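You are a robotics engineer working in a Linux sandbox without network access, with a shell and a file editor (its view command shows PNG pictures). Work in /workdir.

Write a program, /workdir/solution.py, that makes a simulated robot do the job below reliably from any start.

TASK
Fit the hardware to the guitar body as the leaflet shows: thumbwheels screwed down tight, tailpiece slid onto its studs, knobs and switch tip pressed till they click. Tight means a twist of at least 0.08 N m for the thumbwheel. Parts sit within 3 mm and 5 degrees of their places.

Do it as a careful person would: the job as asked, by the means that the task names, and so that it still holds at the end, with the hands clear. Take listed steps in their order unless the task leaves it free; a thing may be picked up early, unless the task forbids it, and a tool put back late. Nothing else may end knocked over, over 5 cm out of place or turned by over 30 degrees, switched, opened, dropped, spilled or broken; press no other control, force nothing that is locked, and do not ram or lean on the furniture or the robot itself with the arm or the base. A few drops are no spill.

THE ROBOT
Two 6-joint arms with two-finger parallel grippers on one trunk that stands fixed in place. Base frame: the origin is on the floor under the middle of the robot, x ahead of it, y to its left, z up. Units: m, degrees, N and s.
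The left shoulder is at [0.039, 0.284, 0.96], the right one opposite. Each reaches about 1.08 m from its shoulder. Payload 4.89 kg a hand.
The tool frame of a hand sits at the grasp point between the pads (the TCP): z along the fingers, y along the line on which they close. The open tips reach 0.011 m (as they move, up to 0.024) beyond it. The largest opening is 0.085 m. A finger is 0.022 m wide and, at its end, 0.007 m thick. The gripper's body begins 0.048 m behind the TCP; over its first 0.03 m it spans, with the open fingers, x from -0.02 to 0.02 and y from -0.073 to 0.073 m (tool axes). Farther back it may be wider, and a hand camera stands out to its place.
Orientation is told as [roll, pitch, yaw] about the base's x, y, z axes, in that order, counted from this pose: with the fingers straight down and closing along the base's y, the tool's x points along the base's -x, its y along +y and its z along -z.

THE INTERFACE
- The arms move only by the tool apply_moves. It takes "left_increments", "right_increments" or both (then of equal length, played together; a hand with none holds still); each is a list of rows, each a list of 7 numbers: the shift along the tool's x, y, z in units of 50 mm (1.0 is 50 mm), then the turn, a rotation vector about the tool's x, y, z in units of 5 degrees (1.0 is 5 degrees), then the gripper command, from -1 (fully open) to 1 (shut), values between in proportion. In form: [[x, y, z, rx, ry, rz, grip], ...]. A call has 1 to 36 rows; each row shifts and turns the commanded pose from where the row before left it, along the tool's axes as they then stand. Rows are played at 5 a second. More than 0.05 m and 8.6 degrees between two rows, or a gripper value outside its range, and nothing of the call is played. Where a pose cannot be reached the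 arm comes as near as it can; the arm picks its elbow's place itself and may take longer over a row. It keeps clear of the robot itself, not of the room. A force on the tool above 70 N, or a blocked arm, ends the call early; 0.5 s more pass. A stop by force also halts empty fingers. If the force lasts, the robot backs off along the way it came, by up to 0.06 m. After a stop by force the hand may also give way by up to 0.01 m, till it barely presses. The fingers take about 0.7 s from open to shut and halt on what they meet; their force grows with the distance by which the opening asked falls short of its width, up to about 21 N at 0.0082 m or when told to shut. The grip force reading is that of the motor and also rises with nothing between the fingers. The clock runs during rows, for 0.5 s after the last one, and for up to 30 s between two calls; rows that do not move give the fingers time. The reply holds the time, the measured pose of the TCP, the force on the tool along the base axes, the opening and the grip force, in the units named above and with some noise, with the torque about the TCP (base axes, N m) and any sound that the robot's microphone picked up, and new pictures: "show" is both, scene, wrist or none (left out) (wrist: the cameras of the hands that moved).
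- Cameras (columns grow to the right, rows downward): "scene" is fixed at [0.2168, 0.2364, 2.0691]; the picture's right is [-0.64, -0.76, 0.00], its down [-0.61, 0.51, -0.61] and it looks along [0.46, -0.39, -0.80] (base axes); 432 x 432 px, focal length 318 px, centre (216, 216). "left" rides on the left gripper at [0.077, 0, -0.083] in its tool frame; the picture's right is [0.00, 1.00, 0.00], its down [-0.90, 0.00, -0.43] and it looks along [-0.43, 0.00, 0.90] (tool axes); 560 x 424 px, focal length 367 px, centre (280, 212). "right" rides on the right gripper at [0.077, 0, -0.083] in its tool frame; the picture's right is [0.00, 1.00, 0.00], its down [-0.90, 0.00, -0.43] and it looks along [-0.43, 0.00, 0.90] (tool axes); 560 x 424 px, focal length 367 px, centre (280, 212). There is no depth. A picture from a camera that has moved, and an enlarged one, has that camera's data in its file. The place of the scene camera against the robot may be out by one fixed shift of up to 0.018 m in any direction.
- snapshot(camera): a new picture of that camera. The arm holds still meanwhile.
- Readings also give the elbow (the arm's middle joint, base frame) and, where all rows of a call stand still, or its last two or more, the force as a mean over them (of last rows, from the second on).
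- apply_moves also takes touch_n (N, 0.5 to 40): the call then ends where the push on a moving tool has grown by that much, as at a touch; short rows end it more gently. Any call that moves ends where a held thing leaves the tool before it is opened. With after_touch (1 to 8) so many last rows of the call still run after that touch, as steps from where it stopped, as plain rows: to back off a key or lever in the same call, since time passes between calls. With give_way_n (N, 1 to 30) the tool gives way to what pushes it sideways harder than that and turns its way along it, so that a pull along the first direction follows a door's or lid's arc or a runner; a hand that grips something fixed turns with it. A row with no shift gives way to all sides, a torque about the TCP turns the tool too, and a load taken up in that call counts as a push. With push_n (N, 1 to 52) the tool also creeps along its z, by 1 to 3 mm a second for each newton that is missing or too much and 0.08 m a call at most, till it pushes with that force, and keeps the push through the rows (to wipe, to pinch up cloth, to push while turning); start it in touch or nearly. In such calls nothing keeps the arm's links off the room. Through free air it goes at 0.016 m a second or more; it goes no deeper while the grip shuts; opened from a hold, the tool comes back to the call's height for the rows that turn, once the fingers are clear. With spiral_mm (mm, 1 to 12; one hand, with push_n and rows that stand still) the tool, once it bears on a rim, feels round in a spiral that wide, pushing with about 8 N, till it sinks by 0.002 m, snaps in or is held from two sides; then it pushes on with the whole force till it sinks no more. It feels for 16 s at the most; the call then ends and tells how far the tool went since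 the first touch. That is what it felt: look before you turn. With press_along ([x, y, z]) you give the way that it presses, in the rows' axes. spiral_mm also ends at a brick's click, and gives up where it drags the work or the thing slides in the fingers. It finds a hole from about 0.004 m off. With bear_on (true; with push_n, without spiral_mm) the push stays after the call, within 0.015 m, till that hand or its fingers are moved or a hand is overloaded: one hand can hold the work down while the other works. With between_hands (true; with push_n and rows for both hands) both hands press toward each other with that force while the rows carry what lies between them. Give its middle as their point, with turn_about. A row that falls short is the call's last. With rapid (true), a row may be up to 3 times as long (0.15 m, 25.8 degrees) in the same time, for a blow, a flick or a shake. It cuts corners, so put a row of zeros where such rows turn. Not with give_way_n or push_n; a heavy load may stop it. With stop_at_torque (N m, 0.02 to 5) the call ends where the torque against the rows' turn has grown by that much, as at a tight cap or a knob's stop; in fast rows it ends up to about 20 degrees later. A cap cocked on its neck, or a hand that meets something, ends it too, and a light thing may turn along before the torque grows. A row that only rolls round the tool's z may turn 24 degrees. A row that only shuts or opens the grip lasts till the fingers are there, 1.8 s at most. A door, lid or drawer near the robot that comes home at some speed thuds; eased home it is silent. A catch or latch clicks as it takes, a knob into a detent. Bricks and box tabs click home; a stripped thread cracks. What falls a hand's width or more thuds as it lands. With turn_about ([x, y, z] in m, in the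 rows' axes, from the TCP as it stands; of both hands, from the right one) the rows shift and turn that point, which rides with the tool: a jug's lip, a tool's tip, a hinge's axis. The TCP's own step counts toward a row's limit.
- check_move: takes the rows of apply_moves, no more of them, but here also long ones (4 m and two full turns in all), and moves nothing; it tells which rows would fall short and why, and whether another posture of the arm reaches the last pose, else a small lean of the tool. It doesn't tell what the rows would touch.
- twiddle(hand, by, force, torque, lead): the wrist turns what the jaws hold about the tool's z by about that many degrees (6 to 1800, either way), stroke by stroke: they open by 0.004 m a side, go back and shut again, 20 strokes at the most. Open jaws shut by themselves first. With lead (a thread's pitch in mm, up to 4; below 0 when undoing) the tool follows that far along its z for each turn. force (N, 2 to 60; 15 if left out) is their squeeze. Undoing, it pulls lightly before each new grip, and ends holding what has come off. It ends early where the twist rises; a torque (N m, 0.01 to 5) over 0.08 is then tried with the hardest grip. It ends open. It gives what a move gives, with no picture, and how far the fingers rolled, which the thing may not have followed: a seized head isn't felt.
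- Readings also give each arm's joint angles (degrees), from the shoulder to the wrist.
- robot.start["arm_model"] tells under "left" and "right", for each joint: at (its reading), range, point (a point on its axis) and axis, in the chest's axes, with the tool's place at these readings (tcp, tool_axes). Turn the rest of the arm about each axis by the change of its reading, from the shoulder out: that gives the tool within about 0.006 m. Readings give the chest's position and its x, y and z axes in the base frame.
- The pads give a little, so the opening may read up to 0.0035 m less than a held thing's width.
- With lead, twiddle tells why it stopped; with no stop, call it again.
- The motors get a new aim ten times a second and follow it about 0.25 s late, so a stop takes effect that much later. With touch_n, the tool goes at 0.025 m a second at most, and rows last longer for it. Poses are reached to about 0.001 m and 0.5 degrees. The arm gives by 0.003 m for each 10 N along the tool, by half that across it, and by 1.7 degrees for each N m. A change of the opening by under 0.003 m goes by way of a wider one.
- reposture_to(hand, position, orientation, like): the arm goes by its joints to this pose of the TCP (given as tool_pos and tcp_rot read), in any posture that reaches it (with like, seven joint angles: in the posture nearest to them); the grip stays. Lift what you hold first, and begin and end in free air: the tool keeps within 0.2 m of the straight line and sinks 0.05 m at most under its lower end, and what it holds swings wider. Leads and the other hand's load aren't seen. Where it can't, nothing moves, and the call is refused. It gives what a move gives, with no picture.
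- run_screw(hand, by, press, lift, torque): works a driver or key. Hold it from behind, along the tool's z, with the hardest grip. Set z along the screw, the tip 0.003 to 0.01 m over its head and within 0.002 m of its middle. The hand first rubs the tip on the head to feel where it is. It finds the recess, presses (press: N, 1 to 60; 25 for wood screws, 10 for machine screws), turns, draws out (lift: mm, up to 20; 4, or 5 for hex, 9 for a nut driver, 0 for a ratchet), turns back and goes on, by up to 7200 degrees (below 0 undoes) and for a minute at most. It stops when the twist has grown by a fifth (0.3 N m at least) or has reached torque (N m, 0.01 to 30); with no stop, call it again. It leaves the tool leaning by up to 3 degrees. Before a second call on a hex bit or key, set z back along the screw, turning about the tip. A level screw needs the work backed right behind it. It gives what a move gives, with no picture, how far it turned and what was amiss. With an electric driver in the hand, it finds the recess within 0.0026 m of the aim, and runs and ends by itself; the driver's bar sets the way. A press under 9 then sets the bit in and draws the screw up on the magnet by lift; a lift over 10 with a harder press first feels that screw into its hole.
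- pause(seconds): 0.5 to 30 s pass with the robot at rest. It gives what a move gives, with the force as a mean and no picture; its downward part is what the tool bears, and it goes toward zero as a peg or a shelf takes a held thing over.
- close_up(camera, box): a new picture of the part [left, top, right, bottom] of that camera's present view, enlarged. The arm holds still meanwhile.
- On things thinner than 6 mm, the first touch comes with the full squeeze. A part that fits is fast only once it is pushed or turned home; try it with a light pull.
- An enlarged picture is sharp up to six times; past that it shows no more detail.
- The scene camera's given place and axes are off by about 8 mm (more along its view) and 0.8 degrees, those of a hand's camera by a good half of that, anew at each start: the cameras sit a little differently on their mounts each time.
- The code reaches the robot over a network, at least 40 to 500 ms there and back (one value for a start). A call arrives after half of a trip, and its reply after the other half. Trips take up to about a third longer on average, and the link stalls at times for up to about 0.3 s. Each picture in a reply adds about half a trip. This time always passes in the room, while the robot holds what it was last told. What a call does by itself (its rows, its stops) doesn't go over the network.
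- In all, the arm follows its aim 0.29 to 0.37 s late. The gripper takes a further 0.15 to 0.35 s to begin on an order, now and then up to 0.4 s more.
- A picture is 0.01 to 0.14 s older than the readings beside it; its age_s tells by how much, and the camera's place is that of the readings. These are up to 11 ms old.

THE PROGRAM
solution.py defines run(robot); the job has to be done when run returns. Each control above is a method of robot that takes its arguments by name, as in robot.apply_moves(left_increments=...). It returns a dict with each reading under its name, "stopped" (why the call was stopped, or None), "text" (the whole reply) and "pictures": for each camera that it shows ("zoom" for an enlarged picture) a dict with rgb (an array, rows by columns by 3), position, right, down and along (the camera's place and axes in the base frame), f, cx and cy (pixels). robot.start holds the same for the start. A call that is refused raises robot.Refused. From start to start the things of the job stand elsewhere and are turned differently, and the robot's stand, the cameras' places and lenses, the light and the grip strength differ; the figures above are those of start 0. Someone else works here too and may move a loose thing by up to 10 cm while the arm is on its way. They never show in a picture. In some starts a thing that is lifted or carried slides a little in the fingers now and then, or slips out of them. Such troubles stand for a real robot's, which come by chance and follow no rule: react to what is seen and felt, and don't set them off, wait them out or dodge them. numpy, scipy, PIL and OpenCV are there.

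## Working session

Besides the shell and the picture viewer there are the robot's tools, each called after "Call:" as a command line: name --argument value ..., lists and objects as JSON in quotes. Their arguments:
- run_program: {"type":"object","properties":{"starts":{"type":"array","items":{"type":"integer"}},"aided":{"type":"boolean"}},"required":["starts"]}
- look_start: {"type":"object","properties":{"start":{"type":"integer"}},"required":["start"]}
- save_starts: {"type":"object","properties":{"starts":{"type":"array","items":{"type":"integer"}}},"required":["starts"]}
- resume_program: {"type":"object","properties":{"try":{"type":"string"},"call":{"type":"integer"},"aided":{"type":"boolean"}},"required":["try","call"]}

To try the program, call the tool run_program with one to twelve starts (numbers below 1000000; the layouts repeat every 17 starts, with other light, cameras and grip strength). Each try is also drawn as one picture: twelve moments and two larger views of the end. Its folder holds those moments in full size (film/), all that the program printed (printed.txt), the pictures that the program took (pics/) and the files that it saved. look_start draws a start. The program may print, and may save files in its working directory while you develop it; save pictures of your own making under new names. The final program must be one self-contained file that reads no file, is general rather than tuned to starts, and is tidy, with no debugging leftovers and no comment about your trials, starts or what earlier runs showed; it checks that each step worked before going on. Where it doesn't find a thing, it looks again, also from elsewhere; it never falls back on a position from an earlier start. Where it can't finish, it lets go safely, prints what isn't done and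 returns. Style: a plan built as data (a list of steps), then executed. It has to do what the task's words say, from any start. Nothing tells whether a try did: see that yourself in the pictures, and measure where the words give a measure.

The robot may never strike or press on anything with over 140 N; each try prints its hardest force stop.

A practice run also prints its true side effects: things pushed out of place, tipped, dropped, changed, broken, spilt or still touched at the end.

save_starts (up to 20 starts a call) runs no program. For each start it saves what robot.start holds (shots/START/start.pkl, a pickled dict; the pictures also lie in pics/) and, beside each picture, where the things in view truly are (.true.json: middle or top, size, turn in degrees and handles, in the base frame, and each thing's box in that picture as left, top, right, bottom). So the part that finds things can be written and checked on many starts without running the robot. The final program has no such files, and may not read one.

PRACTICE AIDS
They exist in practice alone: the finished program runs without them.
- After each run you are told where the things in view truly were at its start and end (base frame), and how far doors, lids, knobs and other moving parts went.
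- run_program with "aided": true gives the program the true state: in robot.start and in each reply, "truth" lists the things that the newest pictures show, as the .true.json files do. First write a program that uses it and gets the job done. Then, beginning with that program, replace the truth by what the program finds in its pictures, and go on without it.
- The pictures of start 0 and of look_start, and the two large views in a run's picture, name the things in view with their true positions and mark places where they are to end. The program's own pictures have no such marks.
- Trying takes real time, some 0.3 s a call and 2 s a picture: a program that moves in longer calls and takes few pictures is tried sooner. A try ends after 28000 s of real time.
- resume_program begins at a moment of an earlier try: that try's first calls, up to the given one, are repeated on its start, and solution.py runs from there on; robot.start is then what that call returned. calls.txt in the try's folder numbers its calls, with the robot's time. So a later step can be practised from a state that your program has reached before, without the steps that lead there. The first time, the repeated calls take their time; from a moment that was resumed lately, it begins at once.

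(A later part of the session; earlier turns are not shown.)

```bash
cd /workdir; cat src/d_*.py src/e_*.py src/f_*.py
```

```text
# ------------------------------------------------------------------ search

def plan_view(view, image, plane, shape, cell):
    """The image as it falls on a plane, in cells along the plane's x (rows) and y (columns)."""
    lens = np.array([[view.focal, 0, view.centre[0]], [0, view.focal, view.centre[1]], [0, 0, 1]])
    to_picture = lens @ (inv(view.pose) @ plane)[:3, [1, 0, 3]] * [cell, cell, 1]
    return cv2.warpPerspective(image, to_picture, shape[::-1], flags=cv2.INTER_LINEAR | cv2.WARP_INVERSE_MAP)


def find_guitar(views, height):
    """The pose at which the body's outline best covers the orange in the views, and how well it does."""
    cell, plane, size = 0.005, shift(0.1, -1.0, height), (300, 400)
    orange, seen = np.zeros(size, np.float32), np.zeros(size, np.float32)
    for view in views:
        red, green, blue = np.moveaxis(view.log, -1, 0)
        vote = np.where((red - green > 0.55) & (red - blue > 0.7), 1, -0.5).astype(np.float32)
        orange += plan_view(view, vote * view.free, plane, size, cell)
        seen += plan_view(view, view.free.astype(np.float32), plane, size, cell)
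    found = []
    for yaw in range(0, 360, 2):
        inside = np.zeros((125, 125), np.float32)
        for solid in BODY.solids:
            cells = np.rint(apply(turn(Z, yaw), solid)[:, 1::-1] / cell).astype(np.int32) + 62
            cv2.fillConvexPoly(inside, cv2.convexHull(cells), 1)
        pattern = 2 * inside - cv2.dilate(inside, np.ones((11, 11)))
        match = cv2.filter2D(orange / np.maximum(seen, 1), -1, pattern / inside.sum(), borderType=cv2.BORDER_CONSTANT)
        _, score, _, (column, row) = cv2.minMaxLoc(match)
        found.append((score, plane @ shift(row * cell, column * cell, 0) @ turn(Z, yaw)))
    return max(found, key=lambda candidate: candidate[0])[::-1]


def edge_layers(tensor, count):
    """How clearly there is an edge along each of so many directions of a picture."""
    xx, xy, yy = cv2.split(tensor)
    for k in range(count):
        a, b = float(-np.sin(k * np.pi / count)), float(np.cos(k * np.pi / count))
        energy = np.maximum(xx * (a * a) + xy * (2 * a * b) + yy * (b * b), 0)
        yield np.maximum(energy - 4 * (xx + yy - energy), 0) / (energy + 0.04 ** 2)


def busyness(tensor):
    energy = tensor[..., 0] + tensor[..., 2]
    return energy / (energy + 0.06 ** 2)


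def unexplained(view, relief, width):
    """The picture's free pixels, less the known parts and a band along each edge of the table, the board and the guitar."""
    free, guitar = view.free.astype(np.float32), relief.guitar
    band = width * view.focal / (view.eye[2] - guitar[2, 3] + 0.04)
    for shape in (TABLE, BOARD, BODY, FITTINGS):
        i = shape.visible(apply(inv(guitar), view.eye))
        ends = [shape.points[i] + end * MM * shape.tangents[i] * shape.length[i, None] for end in (-0.5, 0.5)]
        lines = view.project(apply(guitar, np.stack(ends, 1))).clip(-1e4, 1e4).astype(np.int32)
        cv2.polylines(free, list(lines), False, 0, int(band * (2 if shape is BODY else 1)))
    for part in relief.parts:
        outline = view.outline(apply(part.pose, part.kind.shape.corners))
        cv2.polylines(cv2.fillConvexPoly(free, outline, 0), [outline], True, 0, int(band))
    return free


def novelty(views, earlier, relief, places):
    """How much shows at each place that the known things do not explain: edges,
    or, given earlier views from the same viewpoints, a change of colour."""
    total, seen, coarse = 0.1, 0.5, apply(inv(relief.guitar), places[1::3, 1::3])
    for view, old in zip_longest(views, earlier):
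        pixels = view.project(places)
        hidden = BODY.hides(coarse.reshape(-1, 3), apply(inv(relief.guitar), view.eye)).reshape(coarse.shape[:2])
        free = view.sample(unexplained(view, relief, (3 if old else 7) * MM), pixels) * np.kron(~hidden, np.ones((3, 3)))
        if old:
            free *= old.sample(old.free, old.project(places))
            change = view.sample(view.log, pixels) - old.sample(old.log, old.project(places))
            change = norm(change - np.median(change[free > 0], 0), axis=-1)
            signal = change ** 2 / (change ** 2 + 0.3 ** 2)
        else:
            signal = view.sample(busyness(view.tensor), pixels)
        total, seen = total + signal * free, seen + free
    return np.minimum(total / seen / 0.6, 1)


def sites(views, earlier, relief, lost):
    """Where the views show a long or a small thing that is not known yet.

    Returns two lists of poses, the likeliest first; a long thing lies along its pose's y.
    A thing is likelier near the point where one was lost; while none was, it is unlikely on the guitar."""
    guitar, cell, size = relief.guitar, 2 * MM, (609, 234)
    places = apply(guitar @ shift(-0.66, TABLE_FRONT * MM - 0.036, 0), np.dstack([*np.indices(size), np.zeros(size)]) * cell)
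    places[..., 2] = cv2.medianBlur(relief.height[relief.cells(places)], 5) + 0.01
    if lost is None:
        likely = -0.25 * (relief.loose[relief.cells(places)] > guitar[2, 3] - MM)
    else:
        likely = 0.2 / (1 + (norm(places - lost, axis=-1) / 0.15) ** 2)
    busy = novelty(views, earlier, relief, places)
    busy[:, :19] = busy[:, -13:] = 0.1
    busy = cv2.morphologyEx(busy, cv2.MORPH_CLOSE, cv2.getStructuringElement(cv2.MORPH_ELLIPSE, (11, 11)))
    x, y = np.mgrid[-34:35, -34:35] * cell / MM
    found = []
    for outlines in (list(product([(42, 15, 6), (44, 5, 5)], range(0, 180, 6))), [((0, 0, 12), 0), ((0, 0, 8), 0)]):
        scores = []
        for (length, width, radius), yaw in outlines:
            c, s = np.cos(np.radians(yaw)), np.sin(np.radians(yaw))
            reach = np.hypot(np.maximum(np.abs(c * x + s * y) - width, 0), np.maximum(np.abs(c * y - s * x) - length, 0)) - radius
            inside, outside = reach < 0, (reach > 4) & (reach < 13)
            scores.append(cv2.filter2D(busy, -1, inside / inside.sum() - outside / outside.sum(), borderType=cv2.BORDER_CONSTANT))
        best, which = np.max(scores, 0) + likely, np.argmax(scores, 0)
        peaks = np.argwhere((best == cv2.dilate(best, np.ones((13, 13)))) & (best > 0.36))
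        found.append([shift(places[peak]) @ frame(guitar[:3, :3]) @ turn(Z, outlines[which[peak]][1])
                      for peak in sorted(map(tuple, peaks), key=lambda peak: -best[peak])])
    return found


class Patch:
    """The edges by direction, and the plain places, round a point of a view, in cells of a given size."""

    DIRECTIONS, REACH = 12, 14

    def __init__(self, view, free, centre, radius, cell):
        self.view, self.middle, self.half = view, view.project(centre), int(1.25 * radius / cell) + 8
        self.scale = cell * view.focal / apply(inv(view.pose), centre)[2]
        steps = np.arange(-self.half - self.REACH, self.half + self.REACH + 1)
        pixels = np.dstack(np.meshgrid(steps, steps)) * self.scale + self.middle
        tensor = structure(view.sample(cv2.GaussianBlur(view.log, (0, 0), 0.5 * self.scale), pixels))
        layers = np.array([*edge_layers(tensor, self.DIRECTIONS), 1 - busyness(tensor)])
        hidden = cv2.erode(view.sample(free, pixels), np.ones((3, 3))) < 1
        layers[:-1, hidden], layers[-1, hidden] = 0.3, 0.7
        self.windows = sliding_window_view((layers * 255).astype(np.uint8), (2 * self.REACH + 1,) * 2, (1, 2))

    def cells(self, points):
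        return (self.view.project(points) - self.middle) / self.scale

    def mean(self, layers, cells):
        """The mean of the layers at these cells, for every shift of them all."""
        x, y = np.moveaxis(np.rint(cells).astype(int).clip(-self.half, self.half) + self.half, -1, 0)
        return self.windows[layers, y, x].sum(1, np.uint16) / np.float32(255 * x.shape[1])

    def scores(self, shape, poses, shifts):
        """How well a shape matches at each of some similar poses, moved by each of the shifts."""
        i = shape.visible(apply(inv(poses[0]), self.view.eye))
        weights = np.cumsum(shape.length[i] * shape.salience[i])
        shown = weights[-1] / (shape.length @ shape.salience)
        i = i[np.searchsorted(weights, (np.arange(100) + 0.5) / 100 * weights[-1])]
        cells = self.cells(apply(poses, shape.points[i]))
        x, y = (self.cells(apply(poses[0], shape.points[i] + MM * shape.tangents[i])) - cells[0]).T
        edges = self.mean(np.rint(np.arctan2(y, x) / np.pi * self.DIRECTIONS).astype(int) % self.DIRECTIONS, cells)
        corners = self.cells(apply(poses, shape.corners))
        hull = corners[:, cv2.convexHull(np.float32(corners[0]), returnPoints=False)[:, 0]]
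        sides = np.roll(hull, -1, 1) - hull
        lengths = np.r_[0, np.cumsum(norm(sides[0], axis=1))]
        place = np.interp(np.arange(40) / 40 * lengths[-1], lengths, np.arange(len(lengths)))
        k = place.astype(int)
        outside = hull[:, k] + (place - k)[:, None] * sides[:, k] + 3.5 * unit(sides[:, k, ::-1] * [1, -1])
        score = (edges - 0.25) * shown + 0.3 * self.mean(-1, outside)
        moved = self.cells(poses[0, :3, 3] + shifts) - self.cells(poses[0, :3, 3])
        x, y = np.rint(moved).astype(int).clip(-self.REACH, self.REACH).T + self.REACH
        return score[:, y, x]


def postures(kind, site, step):
    """Groups of similar poses in which a part may lie at a site; step is the angle between those of a group."""
    if kind.round:
        lying = [turn(Z, yaw) @ turn(Y, 90) for yaw in range(0, 360, 20)]
        return [np.array([shift(site[:3, 3]) @ posture]) for posture in (frame(), turn(Y, 180), *lying)]
    leans = np.array([turn(Z, yaw * step) @ turn(X, pitch * 2 * step) for yaw, pitch in product((0, -1, 1, -2, 2), repeat=2)])
    return [site @ leans @ turn(Z, end) @ turn(Y, roll)
            for end in (0, 180)[:3 - len(kind.yaws)] for roll in range(0, 360, 5 * step)]


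def rough_poses(views, kind, site, relief):
    """Poses near which a part may rest within 2 cm of a site: from a coarse search, then a fine one."""
    masks = [unexplained(view, relief, 3 * MM) for view in views]
    underside = kind.shape.points[np.linspace(0, len(kind.shape.points) - 1, 60).astype(int)]
    best = []
    for cell, step in ((1.5 * MM, 6), (MM, 3)):
        patches = [Patch(view, free, site[:3, 3], kind.radius, cell) for view, free in zip(views, masks)]
        across, heights = lattice(*[np.arange(-8, 9)] * 2, [0]) * 1.4 * cell, np.arange(-6, 7) * 1.6 * cell
        shifts = (across[:, None] + heights[:, None] * Z).reshape(-1, 3)
        found = []
        for poses in postures(kind, site, step):
            score = sum(patch.scores(kind.shape, poses, shifts) for patch in patches) / len(patches)
            gap = relief.gap(apply(poses, underside)[:, None] + across[:, None], relief.inner)[..., None] + heights
            score -= np.maximum(-8 * (gap + cell), 2 * (gap - 3 * cell)).clip(0, 0.1).reshape(score.shape)
            i, j = np.unravel_index(score.argmax(), score.shape)
            found.append((score[i, j], shift(shifts[j]) @ poses[i]))
        found = [pose for _, pose in sorted(found, key=lambda candidate: -candidate[0])]
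        best += found[:4]
        length = found[0][:3, 1]
        side = unit(np.cross(length, Z + 1e-3 * X))
        site = frame(np.c_[side, length, np.cross(side, length)], found[0][:3, 3])
    return best


def difference(kind, first, second):
    """How far apart two poses of a part are, in metres and in degrees."""
    if kind.round:
        tilt = angle(first[:3, 2], second[:3, 2])
        turned = min(tilt, 180 - tilt) if kind is WHEEL else tilt
    else:
        turned = min(np.degrees(norm(rotvec(inv(first) @ second @ turn(Z, yaw)))) for yaw in kind.yaws)
    return norm(first[:3, 3] - second[:3, 3]), turned


def look_alikes(kind):
    """The changes of pose after which a part looks much the same."""
    if kind.round:
        return [turn(axis, degrees) for axis, degrees in ((Y, 180), (Y, 90), (Y, -90), (X, 90), (X, -90))]
    rolls = [turn(Z, end) @ turn(Y, roll) for end in (0, 180)[:3 - len(kind.yaws)] for roll in (0, 90, 180, 270)]
    slips = [shift(way * sign * MM) for way in (10 * Y, 3 * X, 3 * Z) for sign in (1, -1)]
    return rolls[1:] + slips + [turn(Y, 14), turn(Y, -14)]


def best_pose(views, kind, guesses, others):
    """Fit the guesses and what looks like the best of them.  Returns the best pose,
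    its evidence, and the share by which the best pose of another sort falls short of that."""
    def weigh(poses):
        fitted = [fit(views, kind.shape, pose, (2, 1.2, 0.7, 0.4), others=others) for pose in poses]
        return [(evidence(views, kind.shape, pose, others), pose) for pose in fitted]

    found, last = weigh(guesses), None
    for _ in range(4):
        weight, pose = max(found, key=lambda candidate: candidate[0])
        if last is not None and np.all(np.less(difference(kind, pose, last), (1.5 * MM, 8))):
            break
        found, last = found + weigh(pose @ change for change in look_alikes(kind)), pose
    rival = max([w for w, other in found if difference(kind, pose, other)[1] > 40], default=0)
    if kind is WHEEL and pose[2, 2] < 0:
        pose = pose @ turn(Y, 180)
    return pose, weight, 1 - rival / max(weight, 1)


def upper_face(kind, pose):
    """The direction, in a part's frame, of the face that is most nearly upward."""
    up = pose[2, :3]
    if kind.round and abs(up[2]) < 0.7:
        return unit(up * [1, 1, 0])
    axis = np.abs(up).argmax()
    return np.eye(3)[axis] * np.sign(up[axis])


def settled(views, kind, pose, relief, others):
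    """The pose set level, and onto what is under it, as far as the views allow."""
    up = pose[:3, :3] @ upper_face(kind, pose)
    level = turn_about(pose[:3, 3], np.cross(up, Z), angle(up, Z)) @ pose
    level = fit(views, kind.shape, level, (1, 0.5, 0.3), LEVEL, others=others)
    gap = relief.gap(apply(level, kind.shape.points), relief.inner)
    trials = [level]
    if abs(gap) < 2.5 * MM:
        trials.insert(0, fit(views, kind.shape, shift(-gap * Z) @ level, (1, 0.5, 0.3), FLAT, others=others))
    enough = 0.88 * evidence(views, kind.shape, pose, others)
    return next((trial for trial in trials if evidence(views, kind.shape, trial, others) > enough), pose)


def colours(views, kind, pose):
    """The colours (logarithms of red, green and blue) of a part's faces, one for each face in each view."""
    found = []
    for view, axis, side in product(views, range(3), (1, -1)):
        points = lattice(*[np.linspace(-0.6, 0.6, 5)] * 3)
        points[:, axis] = side
        points = apply(pose, points * kind.half * 0.9)
        if side * pose[:3, axis] @ unit(view.eye - points.mean(0)) > 0.25 and view.shows(points).all():
            found.append(np.median(view.sample(view.log, view.project(points)[None])[0], 0) - view.camera.tint)
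    return np.reshape(found, (-1, 3))


# --------------------------------------------------------------------- arm

DOWN = frame(np.diag([-1.0, 1.0, -1.0]))


def between(start, end, step=0.04, degrees=8.0):
    """Poses along the straight way from one pose to another, without the first."""
    spin, way = rotvec(inv(start) @ end), end[:3, 3] - start[:3, 3]
    count = max(1, int(np.ceil(max(norm(way) / step, np.degrees(norm(spin)) / degrees))))
    return [shift(way * s) @ start @ twist([*spin * s, 0, 0, 0]) for s in np.arange(1, count + 1) / count]


class Arm:
    """One arm: its readings, its reach, its motion and its camera."""

    WRIST, FOREARM, ASIDE, STRETCH = 0.242, 0.1, 0.134, 0.80

    def __init__(self, robot, side):
        self.robot, self.side, self.sign = robot, side, 1 if side == "left" else -1
        self.base = np.add(robot.start["chest position"], robot.start["arm_model"][side]["point"][0])
        self.home = shift(0.48, 0.5 * self.sign, 1.03) @ DOWN
        self.camera, self.asked, self.load, self.clicks = Camera(), WIDE, None, 0
        self.read(robot.start)

    def read(self, reply):
        side = self.side
        axes = Rotation.from_euler("xyz", reply[side + "_tcp_rot"], degrees=True).as_matrix()
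        self.pose = frame(axes, reply[side + "_tool_pos"]) @ DOWN
        self.force, self.torque = np.array(reply[side + "_contact_force"]), np.array(reply[side + "_wrist_torque"])
        self.opening, self.stopped = reply[side + "_width"], reply["stopped"]
        self.clicks += any(line.startswith("heard") and ("snap" in line or "click" in line) for line in reply["text"].split("\n"))

    # Reach.

    def wrist_axes(self, wrist, fingers):
        """The elbow's axis, and the axis from the forearm to the wrist."""
        out = wrist - self.base
        pan = np.arctan2(out[..., 1], out[..., 0]) + self.sign * np.arcsin(
            self.ASIDE / np.maximum(norm(out[..., :2], axis=-1), self.ASIDE))
        hinge = np.stack([-np.sin(pan), np.cos(pan), 0 * pan], -1)
        return hinge, unit(np.cross(fingers, hinge))

    def posture(self, poses):
        """The forearm's end, the wrist's roll and how near the wrist is to lining up with the elbow."""
        fingers = poses[..., :3, 2]
        wrist = poses[..., :3, 3] - self.WRIST * fingers
        hinge, ahead = self.wrist_axes(wrist, fingers)
        roll = np.arctan2(dot(ahead, poses[..., :3, 1]), -dot(ahead, poses[..., :3, 0]))
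        return wrist - self.FOREARM * ahead + self.sign * self.ASIDE * hinge, roll, np.abs(dot(fingers, hinge))

    def reaches(self, poses, spare=0):
        """Which poses are within reach, with so many millimetres of stretch and degrees of roll to spare."""
        forearm, roll, lined_up = self.posture(np.asarray(poses))
        stretch = norm(forearm - self.base, axis=-1)
        return ((stretch < self.STRETCH - spare * MM) & (stretch > 0.3)
                & (np.abs(roll) < np.radians(168 - spare)) & (lined_up < 0.87))

    def effort(self, poses):
        """How far the wrist has to roll and lean to get to these poses."""
        rolls = self.posture(poses)[1] - self.posture(self.pose)[1]
        return 0.5 * np.abs(rolls) + angle(poses[:, :3, 2], self.pose[:3, 2]) / 100

    def swing(self, start, end):
        """Poses from start to end that keep the wrist within its reach and its roll."""
        ends = np.array([start, end])
        wrists, rolls = ends[:, :3, 3] - self.WRIST * ends[:, :3, 2], self.posture(ends)[1]
        rows = max(norm(np.diff(wrists, axis=0)) / 0.04, norm(start[:3, 3] - end[:3, 3]) / 0.04,
                   np.hypot(np.degrees(np.ptp(rolls)), angle(*ends[:, :3, 2])) / 7.5, 1)
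        poses = []
        for s in np.linspace(0, 1, int(np.ceil(rows)) + 1)[1:]:
            mix = np.array([1 - s, s])
            fingers, wrist, roll = unit(mix @ ends[:, :3, 2]), mix @ wrists, mix @ rolls
            ahead = self.wrist_axes(wrist, fingers)[1]
            x = -np.cos(roll) * ahead - np.sin(roll) * np.cross(fingers, ahead)
            origin = [*(wrist + self.WRIST * fingers)[:2], mix @ ends[:, 2, 3]]
            poses.append(frame(np.c_[x, np.cross(fingers, x), fingers], origin))
        return poses

    # Motion.

    def play(self, poses, openings=None, **options):
        """Follow the poses, one a row, counting from the measured pose.  Returns why it stopped early, or None.

        A load that has left the fingers is a trouble."""
        rows, last = [], self.pose
        for pose, opening in zip(poses, openings or [self.asked] * len(poses)):
            for step in between(last, pose, 0.048, 8.5):
                move, last = inv(last) @ step, step
                grip = np.clip(1 - 2 * opening / WIDE, -1, 1)
                rows.append([float(v) for v in np.round([*move[:3, 3] / 0.05, *np.degrees(rotvec(move)) / 5, grip], 6)])
            self.asked = opening
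        for first in range(0, len(rows), 36):
            self.read(self.robot.apply_moves(**{self.side + "_increments": rows[first:first + 36]}, **options))
            if self.load and not self.load.is_in(self):
                raise Trouble(f"the {self.load.part.kind.name} slipped out")
            if self.stopped:
                break
        return self.stopped

    def line(self, pose, step=0.04, **options):
        return self.play(between(self.pose, pose, step), **options)

    def move(self, way, step=0.04, **options):
        return self.line(shift(way) @ self.pose, step, **options)

    def rest(self, rows=2, **options):
        return self.play([self.pose] * rows, **options)

    def open_to(self, opening):
        self.play([self.pose], [opening])

    def press(self, way, force, **options):
        """Creep along a way until the tool pushes with that force."""
        self.rest(3, push_n=force, press_along=[float(v) for v in way @ self.pose[:3, :3]], **options)

    def photograph(self, target=None, size=0.0):
        """A view from the hand's camera, enlarged to a field of this size round the target."""
        if target is None:
            picture = self.robot.snapshot(camera=self.side)["pictures"][self.side]
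        else:
            whole = self.robot.start["pictures"][self.side]
            extent = np.array(whole["rgb"].shape[1::-1])
            local = apply(inv(self.pose), target) - CAMERA
            scale = whole["f"] / (local @ SIGHT)
            half = extent / 2 * np.clip(size * scale / extent[1], 1 / 6, 1)
            middle = np.array([local[1], local @ np.cross(SIGHT, Y)]) * scale + [whole["cx"], whole["cy"]]
            middle = np.clip(middle, half, extent - half)
            corners = [float(v) for v in (*middle - half, *middle + half)]
            picture = self.robot.close_up(camera=self.side, box=corners)["pictures"]["zoom"]
        return View(picture, self.camera, self.pose, self.opening)


# ------------------------------------------------------------------ relief

class Relief:
    """The height of what stands on the table, on a grid of millimetres."""

    def __init__(self, guitar, parts):
        self.guitar, self.parts, self.corner = guitar, parts, guitar[:2, 3] - (0.5, 0.8)
        self.height = np.full((1000, 1600), guitar[2, 3] + TABLE_Z * MM, np.float32)
        for shape in (FITTINGS, BODY, BOARD, LEAFLET):
            self.add(shape, guitar)
        for part in parts:
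            self.add(part.kind.shape, part.pose)
        self.inner = cv2.erode(self.height, np.ones((3, 3)))
        self.tight = cv2.dilate(self.height, cv2.getStructuringElement(cv2.MORPH_ELLIPSE, (3, 3)))
        self.loose = cv2.dilate(self.height, np.ones((11, 11)))
        self.wide = cv2.dilate(np.minimum(self.height, np.float32(guitar[2, 3] + 0.03)), np.ones((61, 61)))

    def add(self, shape, pose):
        for corners, planes in zip(shape.solids, shape.planes):
            cells = self.cells(apply(pose, corners))
            window = tuple(slice(c.min(), c.max() + 1) for c in cells)
            x, y = (g * MM + c for g, c in zip(np.ogrid[window], self.corner))
            top, bottom = np.inf, -np.inf
            for a, b, c, d in planes @ inv(pose):
                level = -(a * x + b * y + d) / (c if abs(c) > 1e-6 else 1e-6)
                top, bottom = (np.minimum(top, level), bottom) if c > -1e-6 else (top, np.maximum(bottom, level))
            self.height[window] = np.maximum(self.height[window], np.where(top >= bottom, top, 0))

    def cells(self, points):
        return tuple(np.rint((points[..., k] - self.corner[k]) / MM).astype(int).clip(0, size - 1)
                     for k, size in enumerate(self.height.shape))

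    def gaps(self, points, layer):
        """How high the points are over a layer of the relief."""
        return points[..., 2] - layer[self.cells(points)]

    def gap(self, points, layer):
        return self.gaps(points, layer).min(-1)

    def admits(self, arm, tools, opening, held, spare=0):
        """Which of the tool poses the arm reaches without touching anything."""
        tools = np.reshape(tools, (-1, 4, 4))
        good = arm.reaches(tools, spare)
        opening, held = round(opening / MM), round(held / MM)
        for points, layer, margin in ((hand_points(opening), self.loose, 7 * MM),
                                      (finger_points(opening, held), self.tight, 1.2 * MM)):
            good[good] = self.gap(apply(tools[good], points), layer) > margin
        forearm = arm.posture(tools[good])[0][:, None] + np.vstack([ring(0.05, -0.04, count=12), [0, 0, -0.065]])
        good[good] = self.gap(forearm, self.loose) > 0.01
        return good


# ------------------------------------------------------------------ grasps

@dataclass
class Grasp:
    """The tool's pose in a part's frame, the width held, the opening on the way in, and how poor a hold it is.

    With a cant (degrees), the fingers come down rolled about the part's length, and it rolls to them as they shut."""
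    tool: np.ndarray
    width: float
    opening: float
    cost: float = 0.0
    cant: float = 0.0

    @property
    def tip(self):
        return apply(self.tool, (tip_depth(self.width) - 3 * MM) * Z)

    @property
    def entry(self):
        return turn_about(self.tip, Y, self.cant) @ self.tool if self.cant else self.tool


def closing_lines(kind, top):
    """The lines of a part's frame along which the fingers can close on it from that face."""
    if not kind.round:
        lines = (X, Y) if kind is TAILPIECE and top[2] > 0 else (X, Z)
        return [sign * line for line in lines if not line @ top for sign in (1, -1)]
    if top[2]:
        return [turn(Z, yaw)[:3, 0] for yaw in ANY_YAW]
    return [sign * line for line in (np.cross(top, Z), Z) for sign in (1, -1)]


@lru_cache(None)
def pad_places(length, height):
    """Where the fingertip may lie on a side of that half length and half height (mm):
    (lean, along, up, bite, cost).  A round part touches the pad along a line."""
    bites = [bite for bite in (4, 5.5, 7, 8.5, 10, 13) if bite < 2 * height + 2] if height else (3, 4.5, 6, 7.5, 9)
    offsets = [o for o in (0, -8, 8, -14, 14, -20, 20, -28, 28) if abs(o) <= length - 10] if length > 15 else (0, -4, 4, -7, 7)
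    inner, places = in_pad(PAD[:, 0], PAD[:, 2], 1.2 * MM), []
    for lean in (0, 8, -8, 16, -16, 24, -24, 32, -32, 40, -40, 45, -45, 50, -50):
        pad = apply(turn(Y, 180 - lean), PAD)[:, ::2] / MM
        for bite, offset in product(bites, offsets):
            rise = height - bite - pad[:, 1].min()
            level = inner & (np.abs(pad[:, 1] + rise) <= height + 0.3)
            along = offset - pad[level, 0].mean()
            touch = pad[level & (np.abs(pad[:, 0] + along) <= length + 0.3)]
            if len(touch) > 3 and norm(touch.std(0)) > 0.9:
                depth = height - rise - touch[:, 1].min() + 1.2 if height else bite
                cost = (lean / 30) ** 2 + 5 / depth + 2 / norm(touch.std(0)) + abs(offset) / min(length + 8, 20)
                places.append((lean, along * MM, rise * MM, bite, cost))
    return places


@lru_cache(16)
def grasps(kind, face):
    """The ways to hold a part from one of its faces, best first."""
    found, top = [], np.array(face)
    for closing in closing_lines(kind, top):
        along = np.cross(closing, top)
        length, height, half = (np.abs(v) @ kind.half for v in (along, top, closing))
        entries = [(7, 0, 0), (3, 0, 0.6)]
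        if kind.round and closing[2]:
            length, height, half, entries = 0.6 * kind.half[0], kind.half[0], kind.half[2], [(7, 0, 1), (3, 0, 1.6)]
        elif kind.round:
            length, height, half = abs(along[2]) * kind.half[2], abs(top[2]) * kind.half[2], kind.half[0]
        elif along[1]:
            entries += [(1.8, 0, 3)] + [(3 + abs(cant) / 8, cant, 1.5 + abs(cant) / 10) for cant in (8, -8, 16, -16, 24, -24)]
        between_ears = kind is TAILPIECE and closing[1]
        for lean, x, z, bite, cost in pad_places(round(length / MM, 2), round(height / MM, 2)):
            tool = frame(np.c_[along, closing, top]) @ shift(x, 0, z) @ turn(Y, 180 - lean) @ shift(-tip_depth(2 * half) * Z)
            found += [Grasp(tool, 2 * half, 2 * (half + room * MM), cost + extra + bool(between_ears), cant)
                      for room, cant, extra in entries
                      if 3.5 + half / MM * np.sin(np.radians(abs(cant))) < bite + kind.round < (6 if between_ears else 15)]
    return sorted(found, key=lambda grasp: grasp.cost)
```

```bash
cd /workdir; cat src/g_*.py; cat src/i_*.py
```

```text
# ------------------------------------------------------------------- bench

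NOMINAL_HEIGHT = 0.8
LONG, SMALL = (PICKUP, BRIDGE, TAILPIECE), (WHEEL, KNOB, TIP)
OVERVIEWS = ([(-160, 20), (-320, 20), (-480, 20), (-440, -170), (-260, -170), (-80, -170)],
             [(-20, -170), (150, -170), (320, -170), (360, 20), (200, 20), (20, 20)])
ASIDES = ((0, 0, 0), (70, -40, 0), (-70, 40, 0))


@dataclass(eq=False)
class Part:
    """A part of the kit.  seen: looked at since it was last touched; staged: set down on a free spot;
    fast: clicked or tightened; fitted: the step that it has completed."""
    kind: Kind
    pose: np.ndarray
    colours: np.ndarray
    seen: bool = True
    staged: bool = False
    fast: bool = False
    fitted: object = None


class Bench:
    """What is known of the things on the table, and the travelling and looking that keep it known."""

    def __init__(self, robot, kit):
        self.robot, self.kit, self.arms = robot, kit, [Arm(robot, "left"), Arm(robot, "right")]
        self.guitar, self.parts, self.lost = None, [], None
        self.first_views, self.surveys = [], 0

    def lying(self, without=None):
        held = [arm.load.part for arm in self.arms if arm.load]
        return [part for part in self.parts if part is not without and part not in held]

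    def relief(self, without=None):
        return Relief(self.guitar, self.lying(without))

    def around(self, point, without=None):
        """The things that may hide some of a part at this point."""
        fixed = (BODY, FITTINGS) if point[2] > self.guitar[2, 3] - 0.01 else (BODY, BOARD)
        near = [part for part in self.lying(without) if norm(part.pose[:3, 3] - point) < 0.13]
        return [(shape, self.guitar) for shape in fixed] + [(part.kind.shape, part.pose) for part in near]

    def nearest_arms(self, point):
        return sorted(self.arms, key=lambda arm: norm(arm.base - point))

    def other(self, arm):
        return self.arms[arm is self.arms[0]]

    # Travel.

    def travel(self, arm, goal, opening=None, alone=True):
        """Go to a pose, over all that is on the table; the other arm makes room first if it is to be alone."""
        if alone:
            self.park(self.other(arm))
        opening = arm.asked if opening is None else opening
        path = np.array([arm.pose, *arm.swing(arm.pose, goal)])
        if self.guitar is not None:
            gaps = sorted(round(gap / MM) for gap in (arm.opening, max(opening, arm.opening)))
            points = [finger_points(*gaps[::-1]), hand_points(gaps[1])]
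            if arm.load:
                points.append(apply(arm.load.place, arm.load.part.kind.shape.points))
            relief = self.relief()
            lift = np.maximum(0.015 - relief.gap(apply(path, np.vstack(points)), relief.wide), 0)
            lift[1:-1] = np.max([lift[:-2], lift[1:-1], lift[2:]], 0)
            path[:, 2, 3] += lift
        rise = [path[0]] if path[0, 2, 3] > arm.pose[2, 3] else []
        poses = [*rise, *path[1:], goal] + [goal] * bool(path[-1, 2, 3] > goal[2, 3])
        stopped = arm.play(poses, [arm.asked] * len(rise) + [opening] * (len(poses) - len(rise)))
        if stopped or norm(arm.pose[:3, 3] - goal[:3, 3]) > 0.02:
            raise Trouble(f"the {arm.side} hand did not get there ({stopped})")

    def park(self, arm):
        if norm(arm.pose[:3, 3] - arm.home[:3, 3]) > 0.03:
            self.travel(arm, arm.home, alone=False)

    # Looking.

    def viewpoints(self, arm, target, distance):
        """The tool poses from which the arm's camera sees a point from that far."""
        relief, out = self.relief(), unit((target - arm.base) * [1, 1, 0])
        turns = np.array([turn(np.cross(out, Z), lean) @ turn(out, sideways) @ turn(Z, yaw)
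                          for lean, sideways, yaw in product((-15, 0, 15, 30, 45), (0, -28, 28), ANY_YAW)])
        tools = shift(target) @ turns @ DOWN @ shift(-CAMERA - distance * SIGHT)
        tools = tools[relief.admits(arm, tools, WIDE, WIDE, 5)]
        tools = tools[relief.gap(apply(tools, finger_points(85, 85)), relief.wide) > 0.016]
        eyes, point = apply(inv(self.guitar) @ tools, CAMERA), apply(inv(self.guitar), target)
        hidden = BODY.hides(eyes, point + 3 * MM * Z, grow=-2 * MM)
        return tools if hidden.all() else tools[~hidden]

    def look(self, target, size=0.0, earlier=(), tilt=33, distance=0.2, arms=None):
        """A view of a point, slanting by about the tilt, from another side than the earlier views."""
        for arm in arms or self.nearest_arms(target):
            tools = self.viewpoints(arm, target, distance)
            if len(tools):
                sights = tools[:, :3, :3] @ SIGHT
                cost = np.abs(angle(sights, -Z) - tilt) / 10 + arm.effort(tools)
                cost += sum(np.maximum(45 - angle(sights, target - view.eye), 0) / 6 for view in earlier)
                self.travel(arm, tools[cost.argmin()], WIDE)
                return arm.photograph(target if size else None, size)
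        raise Trouble("there is nowhere to look from")

    def locate_guitar(self):
        """Find the guitar: roughly from the scene camera, then from the hands, whose cameras it calibrates."""
        for arm in self.arms:
            self.park(arm)
        views = [View(self.robot.snapshot(camera="scene")["pictures"]["scene"], Camera())]
        self.guitar = find_guitar(views, NOMINAL_HEIGHT)[0]
        for attempt in range(4):
            views = []
            for arm in self.arms:
                arm.camera = Camera()
                aside = arm.sign * (0.05 + 0.05 * attempt) * Y
                views.append(self.look(self.guitar[:3, 3] + aside, distance=0.42, arms=[arm]))
            pose, score = find_guitar(views, NOMINAL_HEIGHT)
            self.guitar = fit(views, BODY, pose, (12, 10, 8, 6, 4), FLAT)
            if score > 0.45 and self.calibrate(apply(self.guitar, (0.015 * attempt - 0.06) * X)):
                return
        raise Trouble("the guitar was not found")

    def varied_views(self, arm, target):
        """Views with the hand turned about every axis, so that the camera's offsets can be told from the target's."""
        tools, views = self.viewpoints(arm, target, 0.2), []
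        tools = tools[angle(tools[:, :3, :3] @ SIGHT, -Z) < 56]
        while len(tools) and len(views) < 6:
            mean = (tools[:, :3, :3] + sum(view.tool[:3, :3] for view in views)) / (len(views) + 1)
            sameness = (np.linalg.svd(mean, compute_uv=False) ** 6).sum(1)
            self.travel(arm, tools[(sameness + 0.02 * arm.effort(tools)).argmin()], WIDE)
            views.append(arm.photograph())
        return views

    def calibrate(self, target):
        """Fit the guitar's pose and the cameras' mounts together.  Returns whether both hands see it in one place."""
        views, poses = [], []
        for arm in self.arms[::-1]:
            own = self.varied_views(arm, target)
            pose = fit(own, FITTINGS, self.guitar, (5, 4, 3), FLAT)
            pose = fit(own, FITTINGS, pose, (3, 3, 2, 2, 1, 1, 0.5, 0.3, 0.3), LEVEL, calibrate=True)
            if agreement(own, FITTINGS, pose) < 0.3:
                return False
            self.guitar, arm.camera.calibrated, views, poses = pose, True, views + own, poses + [pose]
        self.guitar = fit(views, FITTINGS, self.guitar, (1, 0.5, 0.3, 0.3), LEVEL, calibrate=True)
        return norm(poses[0][:3, 3] - poses[1][:3, 3]) < 4 * MM

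    def missing(self, kinds):
        return any(sum(part.kind is kind for part in self.parts) < self.kit.count(kind) for kind in kinds)

    def overviews(self, aside):
        """Views from above of all the table round the guitar.  The board in them tells each camera's tint."""
        views, board = [], apply(self.guitar, lattice(range(-430, 330, 5), (-200, -185, -170), [BOARD_Z]) * MM)
        for arm, targets in zip(self.arms, OVERVIEWS):
            own = [self.look(apply(self.guitar, np.add([x, y, BOARD_Z], aside) * MM), tilt=10, distance=0.32, arms=[arm])
                   for x, y in targets]
            shades = [view.sample(view.log, view.project(board)[None])[0][view.shows(board)] for view in own]
            arm.camera.tint, views = np.median(np.vstack(shades), 0), views + own
        return views

    def revisit(self, view):
        arm = next(arm for arm in self.arms if arm.camera is view.camera)
        self.travel(arm, view.tool, WIDE)
        return arm.photograph()

    def survey(self):
        """Look over the table, forget the parts that are gone and make out the new ones.

        After a loss it looks for what has changed since the first time; then it looks from other places."""
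        earlier = [] if self.surveys % 3 else self.first_views
        views = [self.revisit(view) for view in earlier] or self.overviews(ASIDES[self.surveys % 3])
        self.parts = [part for part in self.parts if part.fitted or agreement(views, part.kind.shape, part.pose) > 0.09]
        self.surveys, known = self.surveys + 1, len(self.parts)
        for kinds, places in zip((LONG, SMALL), sites(views, earlier, self.relief(), self.lost)):
            for site in places[:25]:
                if self.missing(kinds) and not any(covers(part, site) for part in self.parts[known:]):
                    part = self.make_out(site, kinds)
                    if part and self.missing([part.kind]):
                        self.parts.append(part)
        if not self.first_views:
            self.first_views, relief = views, self.relief()
            for view in views:
                view.free = unexplained(view, relief, 3 * MM)

    def make_out(self, site, kinds, old=None):
        """The part that lies at a site, from as many close views as it takes to be sure; None if there is none."""
        relief, others, views = self.relief(old), self.around(site[:3, 3], old), []
        size = 2 * max(kind.radius for kind in kinds) + 0.035
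        for count in (3, 5, 7):
            while len(views) < count:
                views.append(self.look(site[:3, 3], size, views))
            found = [(kind, *best_pose(views, kind, rough_poses(views, kind, site, relief), others)) for kind in kinds]
            kind, pose, weight, margin = max(found, key=lambda candidate: candidate[2])
            if weight < 0.5 * kind.enough or weight > 1.5 * kind.enough and margin > 0.15:
                break
            site = shift(pose[:3, 3] - site[:3, 3]) @ site
        if weight < kind.enough or np.mean(relief.gaps(apply(pose, kind.shape.points), relief.inner) < -3 * MM) > 0.3:
            return None
        pose = settled(views, kind, pose, relief, others)
        return Part(kind, pose, colours(views, kind, pose))

    def review(self, part):
        """Look again at a part that has been touched or has moved; forget it if it is gone."""
        kind, centre = part.kind, part.pose[:3, 3]
        others, views = self.around(centre, part), []
        for _ in range(3):
            views.append(self.look(centre, 2 * kind.radius + 0.025, views))
        pose, weight, margin = best_pose(views, kind, [part.pose], others)
        if weight > kind.enough and difference(kind, pose, part.pose)[1] < 20:
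            part.pose, part.seen = settled(views, kind, pose, self.relief(part), others), True
            return
        found = self.make_out(shift(centre) @ turn(Z, np.degrees(np.arctan2(-pose[0, 1], pose[1, 1]))), [kind], part)
        if not found:
            self.parts.remove(part)
            self.lost, self.surveys = centre, 0
            raise Trouble(f"the {kind.name} is not where it was")
        part.pose, part.seen = found.pose, True


def covers(part, site):
    """Whether a site lies on a known part, as seen from above."""
    return norm((apply(part.pose, part.kind.shape.points) - site[:3, 3])[:, :2], axis=1).min() < 0.011 + 0.006 * (not part.kind.round)


# --------------------------------------------------------------------- job

BEHIND = 0.022
TIGHT, TIGHT_ENOUGH = 0.14, 0.105


def lower_into(bench, arm, seat, step):
    """Lower the held part onto its post or into its cavity, feeling for the way if it lands on the rim."""
    part, clicks, goal = arm.load.part, arm.clicks, shift(step.thread * MM * Z) @ seat
    carry(bench, arm, shift(0.028 * Z) @ goal)
    arm.line(shift(0.018 * Z) @ goal @ inv(arm.load.place))
    height = descend(arm, goal, 3)
    if height > 5 * MM:
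        arm.press(-Z, 9, spiral_mm=5)
        height = -short_of(arm, goal)[2]
    if height > 0.5 * MM and not step.thread:
        height = descend(arm, goal, 8)
    if height > 6 * MM:
        arm.move(0.02 * Z)
        raise Trouble(f"the {step.name} did not go in")
    part.fast = arm.clicks > clicks
    release(arm)


def slide_onto(bench, arm, seat, step):
    """Feel for the guitar's top behind the studs, and slide the held tailpiece onto them just above it."""
    ahead = bench.guitar[:3, 0]
    start = shift(-BEHIND * ahead) @ seat
    carry(bench, arm, shift(0.025 * Z) @ start)
    arm.line(shift(0.008 * Z) @ start @ inv(arm.load.place))
    if descend(arm, shift(-2 * MM * Z) @ start, 3) > 4 * MM:
        raise Trouble(f"something is in the way of the {step.name}")
    goal = shift((2 * MM - short_of(arm, seat)[2]) * Z) @ seat @ inv(arm.load.place)
    arm.line(shift((7 * MM - BEHIND) * ahead) @ goal)
    for force in (5, 9):
        arm.line(shift(2 * MM * ahead) @ goal, touch_n=force)
    if short_of(arm, seat) @ ahead > 3 * MM:
        arm.line(shift(-BEHIND * ahead) @ goal)
        raise Trouble(f"the {step.name} did not slide on")
    release(arm)


def press_home(bench, part, seat, step):
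    """Press a part down with a fingertip."""
    push(bench, part, [(apply(part.pose, part.kind.half * Z), -Z, 6 * MM)], 18)
    part.pose = seat


def push_home(bench, part, seat, step):
    """Push the tailpiece toward the neck with a fingertip."""
    push(bench, part, [(apply(part.pose, part.kind.half * (-1, 0, 0.3)), bench.guitar[:3, 0], 3 * MM)], 8)
    part.pose = seat


def longest_stroke(bench, part, seat):
    """The arm and the tool's poses for the longest clockwise turn of a wheel about its post."""
    relief, plans = bench.relief(part), []
    turns = np.array([turn_about(seat[:3, 3], Z, -yaw) for yaw in range(0, 720, 8)])
    for arm, grasp in product(bench.arms, grasps(WHEEL, tuple(Z))):
        if grasp.tool[0, 1] > 0.999 and grasp.opening < grasp.width + 0.01 and grasp.cost < 4:
            tools = turns @ seat @ grasp.tool
            good = relief.admits(arm, shift(-2 * MM * Z) @ tools, grasp.width + 0.01, grasp.width, 6)
            ends = np.flatnonzero(np.diff(np.r_[0, good, 0])).reshape(-1, 2)
            plans += [(grasp.cost + 30 / min(last - first, 24), arm, tools[first:last][:24]) for first, last in ends]
    if not plans:
        raise Trouble("the thumbwheel is out of reach")
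    return min(plans, key=lambda plan: plan[0])[1:]


def twist_felt(arm, seat):
    """The torque about a post with which its wheel resists the hand."""
    return (arm.torque + np.cross(arm.pose[:3, 3] - seat[:3, 3], arm.force))[2]


def tighten(arm, stroke, seat):
    """Turn a wheel on in small steps from a fresh grip.  Returns the greatest twist that it bore for three steps."""
    arm.open_to(0)
    twists, best = [0, 0], 0
    for pose in between(arm.pose, stroke[3], degrees=3):
        arm.line(pose)
        twists.append(twist_felt(arm, seat))
        best = max(best, np.mean(twists[-3:]))
        if best > TIGHT:
            break
    return best


def screw_down(bench, part, seat, step):
    """Turn a wheel down its post, stroke by stroke; whenever it resists, measure whether it is tight."""
    arm, stroke = longest_stroke(bench, part, seat)
    opening, turned, resists = 2 * part.kind.half[0] + 0.01, 0, False
    bench.travel(arm, shift(HOVER * Z) @ stroke[0], opening)
    part.seen = False
    arm.line(shift(0.014 * Z) @ stroke[0])
    arm.line(stroke[0], touch_n=4)
    if norm(arm.pose[:3, 3] - stroke[0][:3, 3]) > 2.5 * MM:
        raise Trouble(f"the fingers met something at the {step.name}")
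    while not part.fast and turned < 360 * (step.thread + 2):
        start = arm.pose
        if resists:
            part.fast, resists = tighten(arm, stroke, seat) > TIGHT_ENOUGH, False
        else:
            resists = arm.play([start, *stroke[1:]], [0] * len(stroke), stop_at_torque=TIGHT) or twist_felt(arm, seat) > 0.08
        done = np.degrees(norm(rotvec(inv(start) @ arm.pose)))
        turned += done
        arm.open_to(opening)
        if not part.fast:
            arm.play(stroke[:max(round(done / 8), 1)][::-1])
    arm.move(HOVER * Z, 0.02)
    part.pose = seat


@dataclass
class Step:
    """A part and its seat (mm in the guitar's frame, z being that of its underside); how it is
    put there, and how it is driven home.  thread: the length to be screwed; fastens: it must click or be tight."""
    name: str
    kind: Kind
    seat: tuple
    put: callable = lower_into
    drive: callable = press_home
    fastens: bool = False
    thread: float = 0.0
    colour: str = None


PLAN = [
    Step("near thumbwheel", WHEEL, (*POSTS[0], 4), drive=screw_down, fastens=True, thread=6.5),
    Step("far thumbwheel", WHEEL, (*POSTS[1], 4), drive=screw_down, fastens=True, thread=6.5),
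    Step("bridge", BRIDGE, (POSTS[0][0], 0, 11)),
    Step("tailpiece", TAILPIECE, (STUDS[0][0], 0, 1.5), slide_onto, push_home),
    Step("silver pickup", PICKUP, (CAVITIES[0], 0, -14), colour="silver"),
    Step("black pickup", PICKUP, (CAVITIES[1], 0, -14), colour="black"),
    Step("cream pickup", PICKUP, (CAVITIES[2], 0, -14), colour="cream"),
    Step("switch tip", TIP, (*SWITCH, 7), fastens=True),
    Step("first knob", KNOB, (*POTS[0], 3.2), fastens=True),
    Step("second knob", KNOB, (*POTS[1], 3.2), fastens=True),
]


def likeness(colour, part):
    """How much a pickup looks like one of that colour, as against the others."""
    brightness, warmth = part.colours.mean(1), part.colours[:, 0] - part.colours[:, 2]
    return {"black": -5 * brightness.mean(), "silver": 0,
            "cream": 4 * np.median(warmth) + 0.5 * brightness.mean() - brightness.std()}[colour]


def choose_part(bench, steps, seat):
    """The loose part for the first of the remaining steps; the table is searched if it is not known."""
    step = steps[0]
    if bench.missing([step.kind]):
        bench.survey()
    loose = [part for part in bench.parts if part.kind is step.kind and not part.fitted]
    if not loose or step.colour and bench.missing([step.kind]):
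        raise Trouble(f"a {step.kind.name} was not found")
    if not step.colour:
        return min(loose, key=lambda part: norm(part.pose[:3, 3] - seat[:3, 3]) - 0.02 * part.staged)
    wanted = [later.colour for later in steps if later.colour]
    return max(permutations(loose), key=lambda parts: sum(map(likeness, wanted, parts)))[0]


def direct_route(bench, part, seat, step):
    """An arm, a grasp and a turn of the seat by which a part can go straight there, or None."""
    relief, stations = bench.relief(part), list(ON_BOARD)
    seats = np.array([seat @ turn(Z, yaw) for yaw in part.kind.yaws])
    stations[0] = shift(step.thread * MM * Z)
    if step.put is slide_onto:
        stations += [shift(-BEHIND * bench.guitar[:3, 0] + height * Z) for height in (-2 * MM, HOVER)]
    for arm, grasp in holds(bench, part, relief, lambda grasp: not grasp.cant and (part.staged or grasp.cost < 3)):
        goals = deliverable(relief, arm, grasp, seats, stations)
        if len(goals):
            rolls = arm.posture(goals @ grasp.tool)[1]
            return arm, grasp, goals[np.abs(rolls - arm.posture(part.pose @ grasp.tool)[1] / 2).argmin()]
    return None


def seat_of(bench, step):
    return bench.guitar @ shift(np.multiply(step.seat, MM) + step.kind.half * Z)


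def is_within(kind, pose, seat, across, height, degrees):
    """Whether a pose is within so many millimetres across and in height, and so many degrees, of a seat."""
    offset = apply(inv(seat), pose[:3, 3]) / MM
    return norm(offset[:2]) < across and abs(offset[2]) < height and difference(kind, pose, seat)[1] < degrees


def advance(bench, steps):
    """Do the next thing that the first of the remaining steps needs.  Returns whether that step is done."""
    step = steps[0]
    seat = seat_of(bench, step)
    part = choose_part(bench, steps, seat)
    if not part.seen:
        bench.review(part)
    if is_within(part.kind, part.pose, seat, 2.2, 1.6, 4) and (part.fast or not step.fastens):
        part.fitted = step
    elif is_within(part.kind, part.pose, seat, 4, step.thread + 6, 12):
        step.drive(bench, part, seat, step)
    elif upper_face(part.kind, part.pose)[2] > 0.5 and (route := direct_route(bench, part, seat, step)):
        arm, grasp, goal = route
        pick_up(bench, arm, part, grasp)
        step.put(bench, arm, goal, step)
    else:
        rearrange(bench, part)
    return part.fitted is step


def carry_out(bench, steps):
    """Work at the first of the remaining steps until it is seen to be done.  Returns whether it is."""
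    for _ in range(20):
        try:
            if advance(bench, steps):
                return True
        except (Trouble, bench.robot.Refused) as trouble:
            print(f"{steps[0].name}: {trouble}")
            let_go(bench)
    return False


def inspect(bench):
    """Look the guitar over.  Returns the steps whose parts, not being fast, are no longer seen in their seats."""
    views, undone = [], []
    for x in (-0.135, -0.135, 0, 0):
        views.append(bench.look(apply(bench.guitar, x * X), 0, views[-1:], tilt=25))
    for step, part in product(PLAN, bench.parts):
        if part.fitted is step and not step.fastens:
            others = bench.around(part.pose[:3, 3], part)
            pose = fit(views, part.kind.shape, part.pose, others=others)
            if agreement(views, part.kind.shape, pose, others) < 0.25 or not is_within(part.kind, pose, seat_of(bench, step), 2.2, 2, 4):
                part.fitted, part.seen = None, False
                undone.append(step)
    return undone


def work_through(bench, steps):
    while steps and carry_out(bench, steps):
        steps.pop(0)


def run(robot):
    bench, steps = Bench(robot, [step.kind for step in PLAN]), list(PLAN)
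    try:
        bench.locate_guitar()
        work_through(bench, steps)
        if not steps:
            steps = inspect(bench)
            work_through(bench, steps)
    except (Trouble, robot.Refused) as trouble:
        print(trouble)
    for arm in bench.arms:
        with suppress(Trouble, robot.Refused):
            bench.park(arm)
    print("Not done: " + ", ".join(step.name for step in steps) if steps else "All the hardware is fitted.")
```

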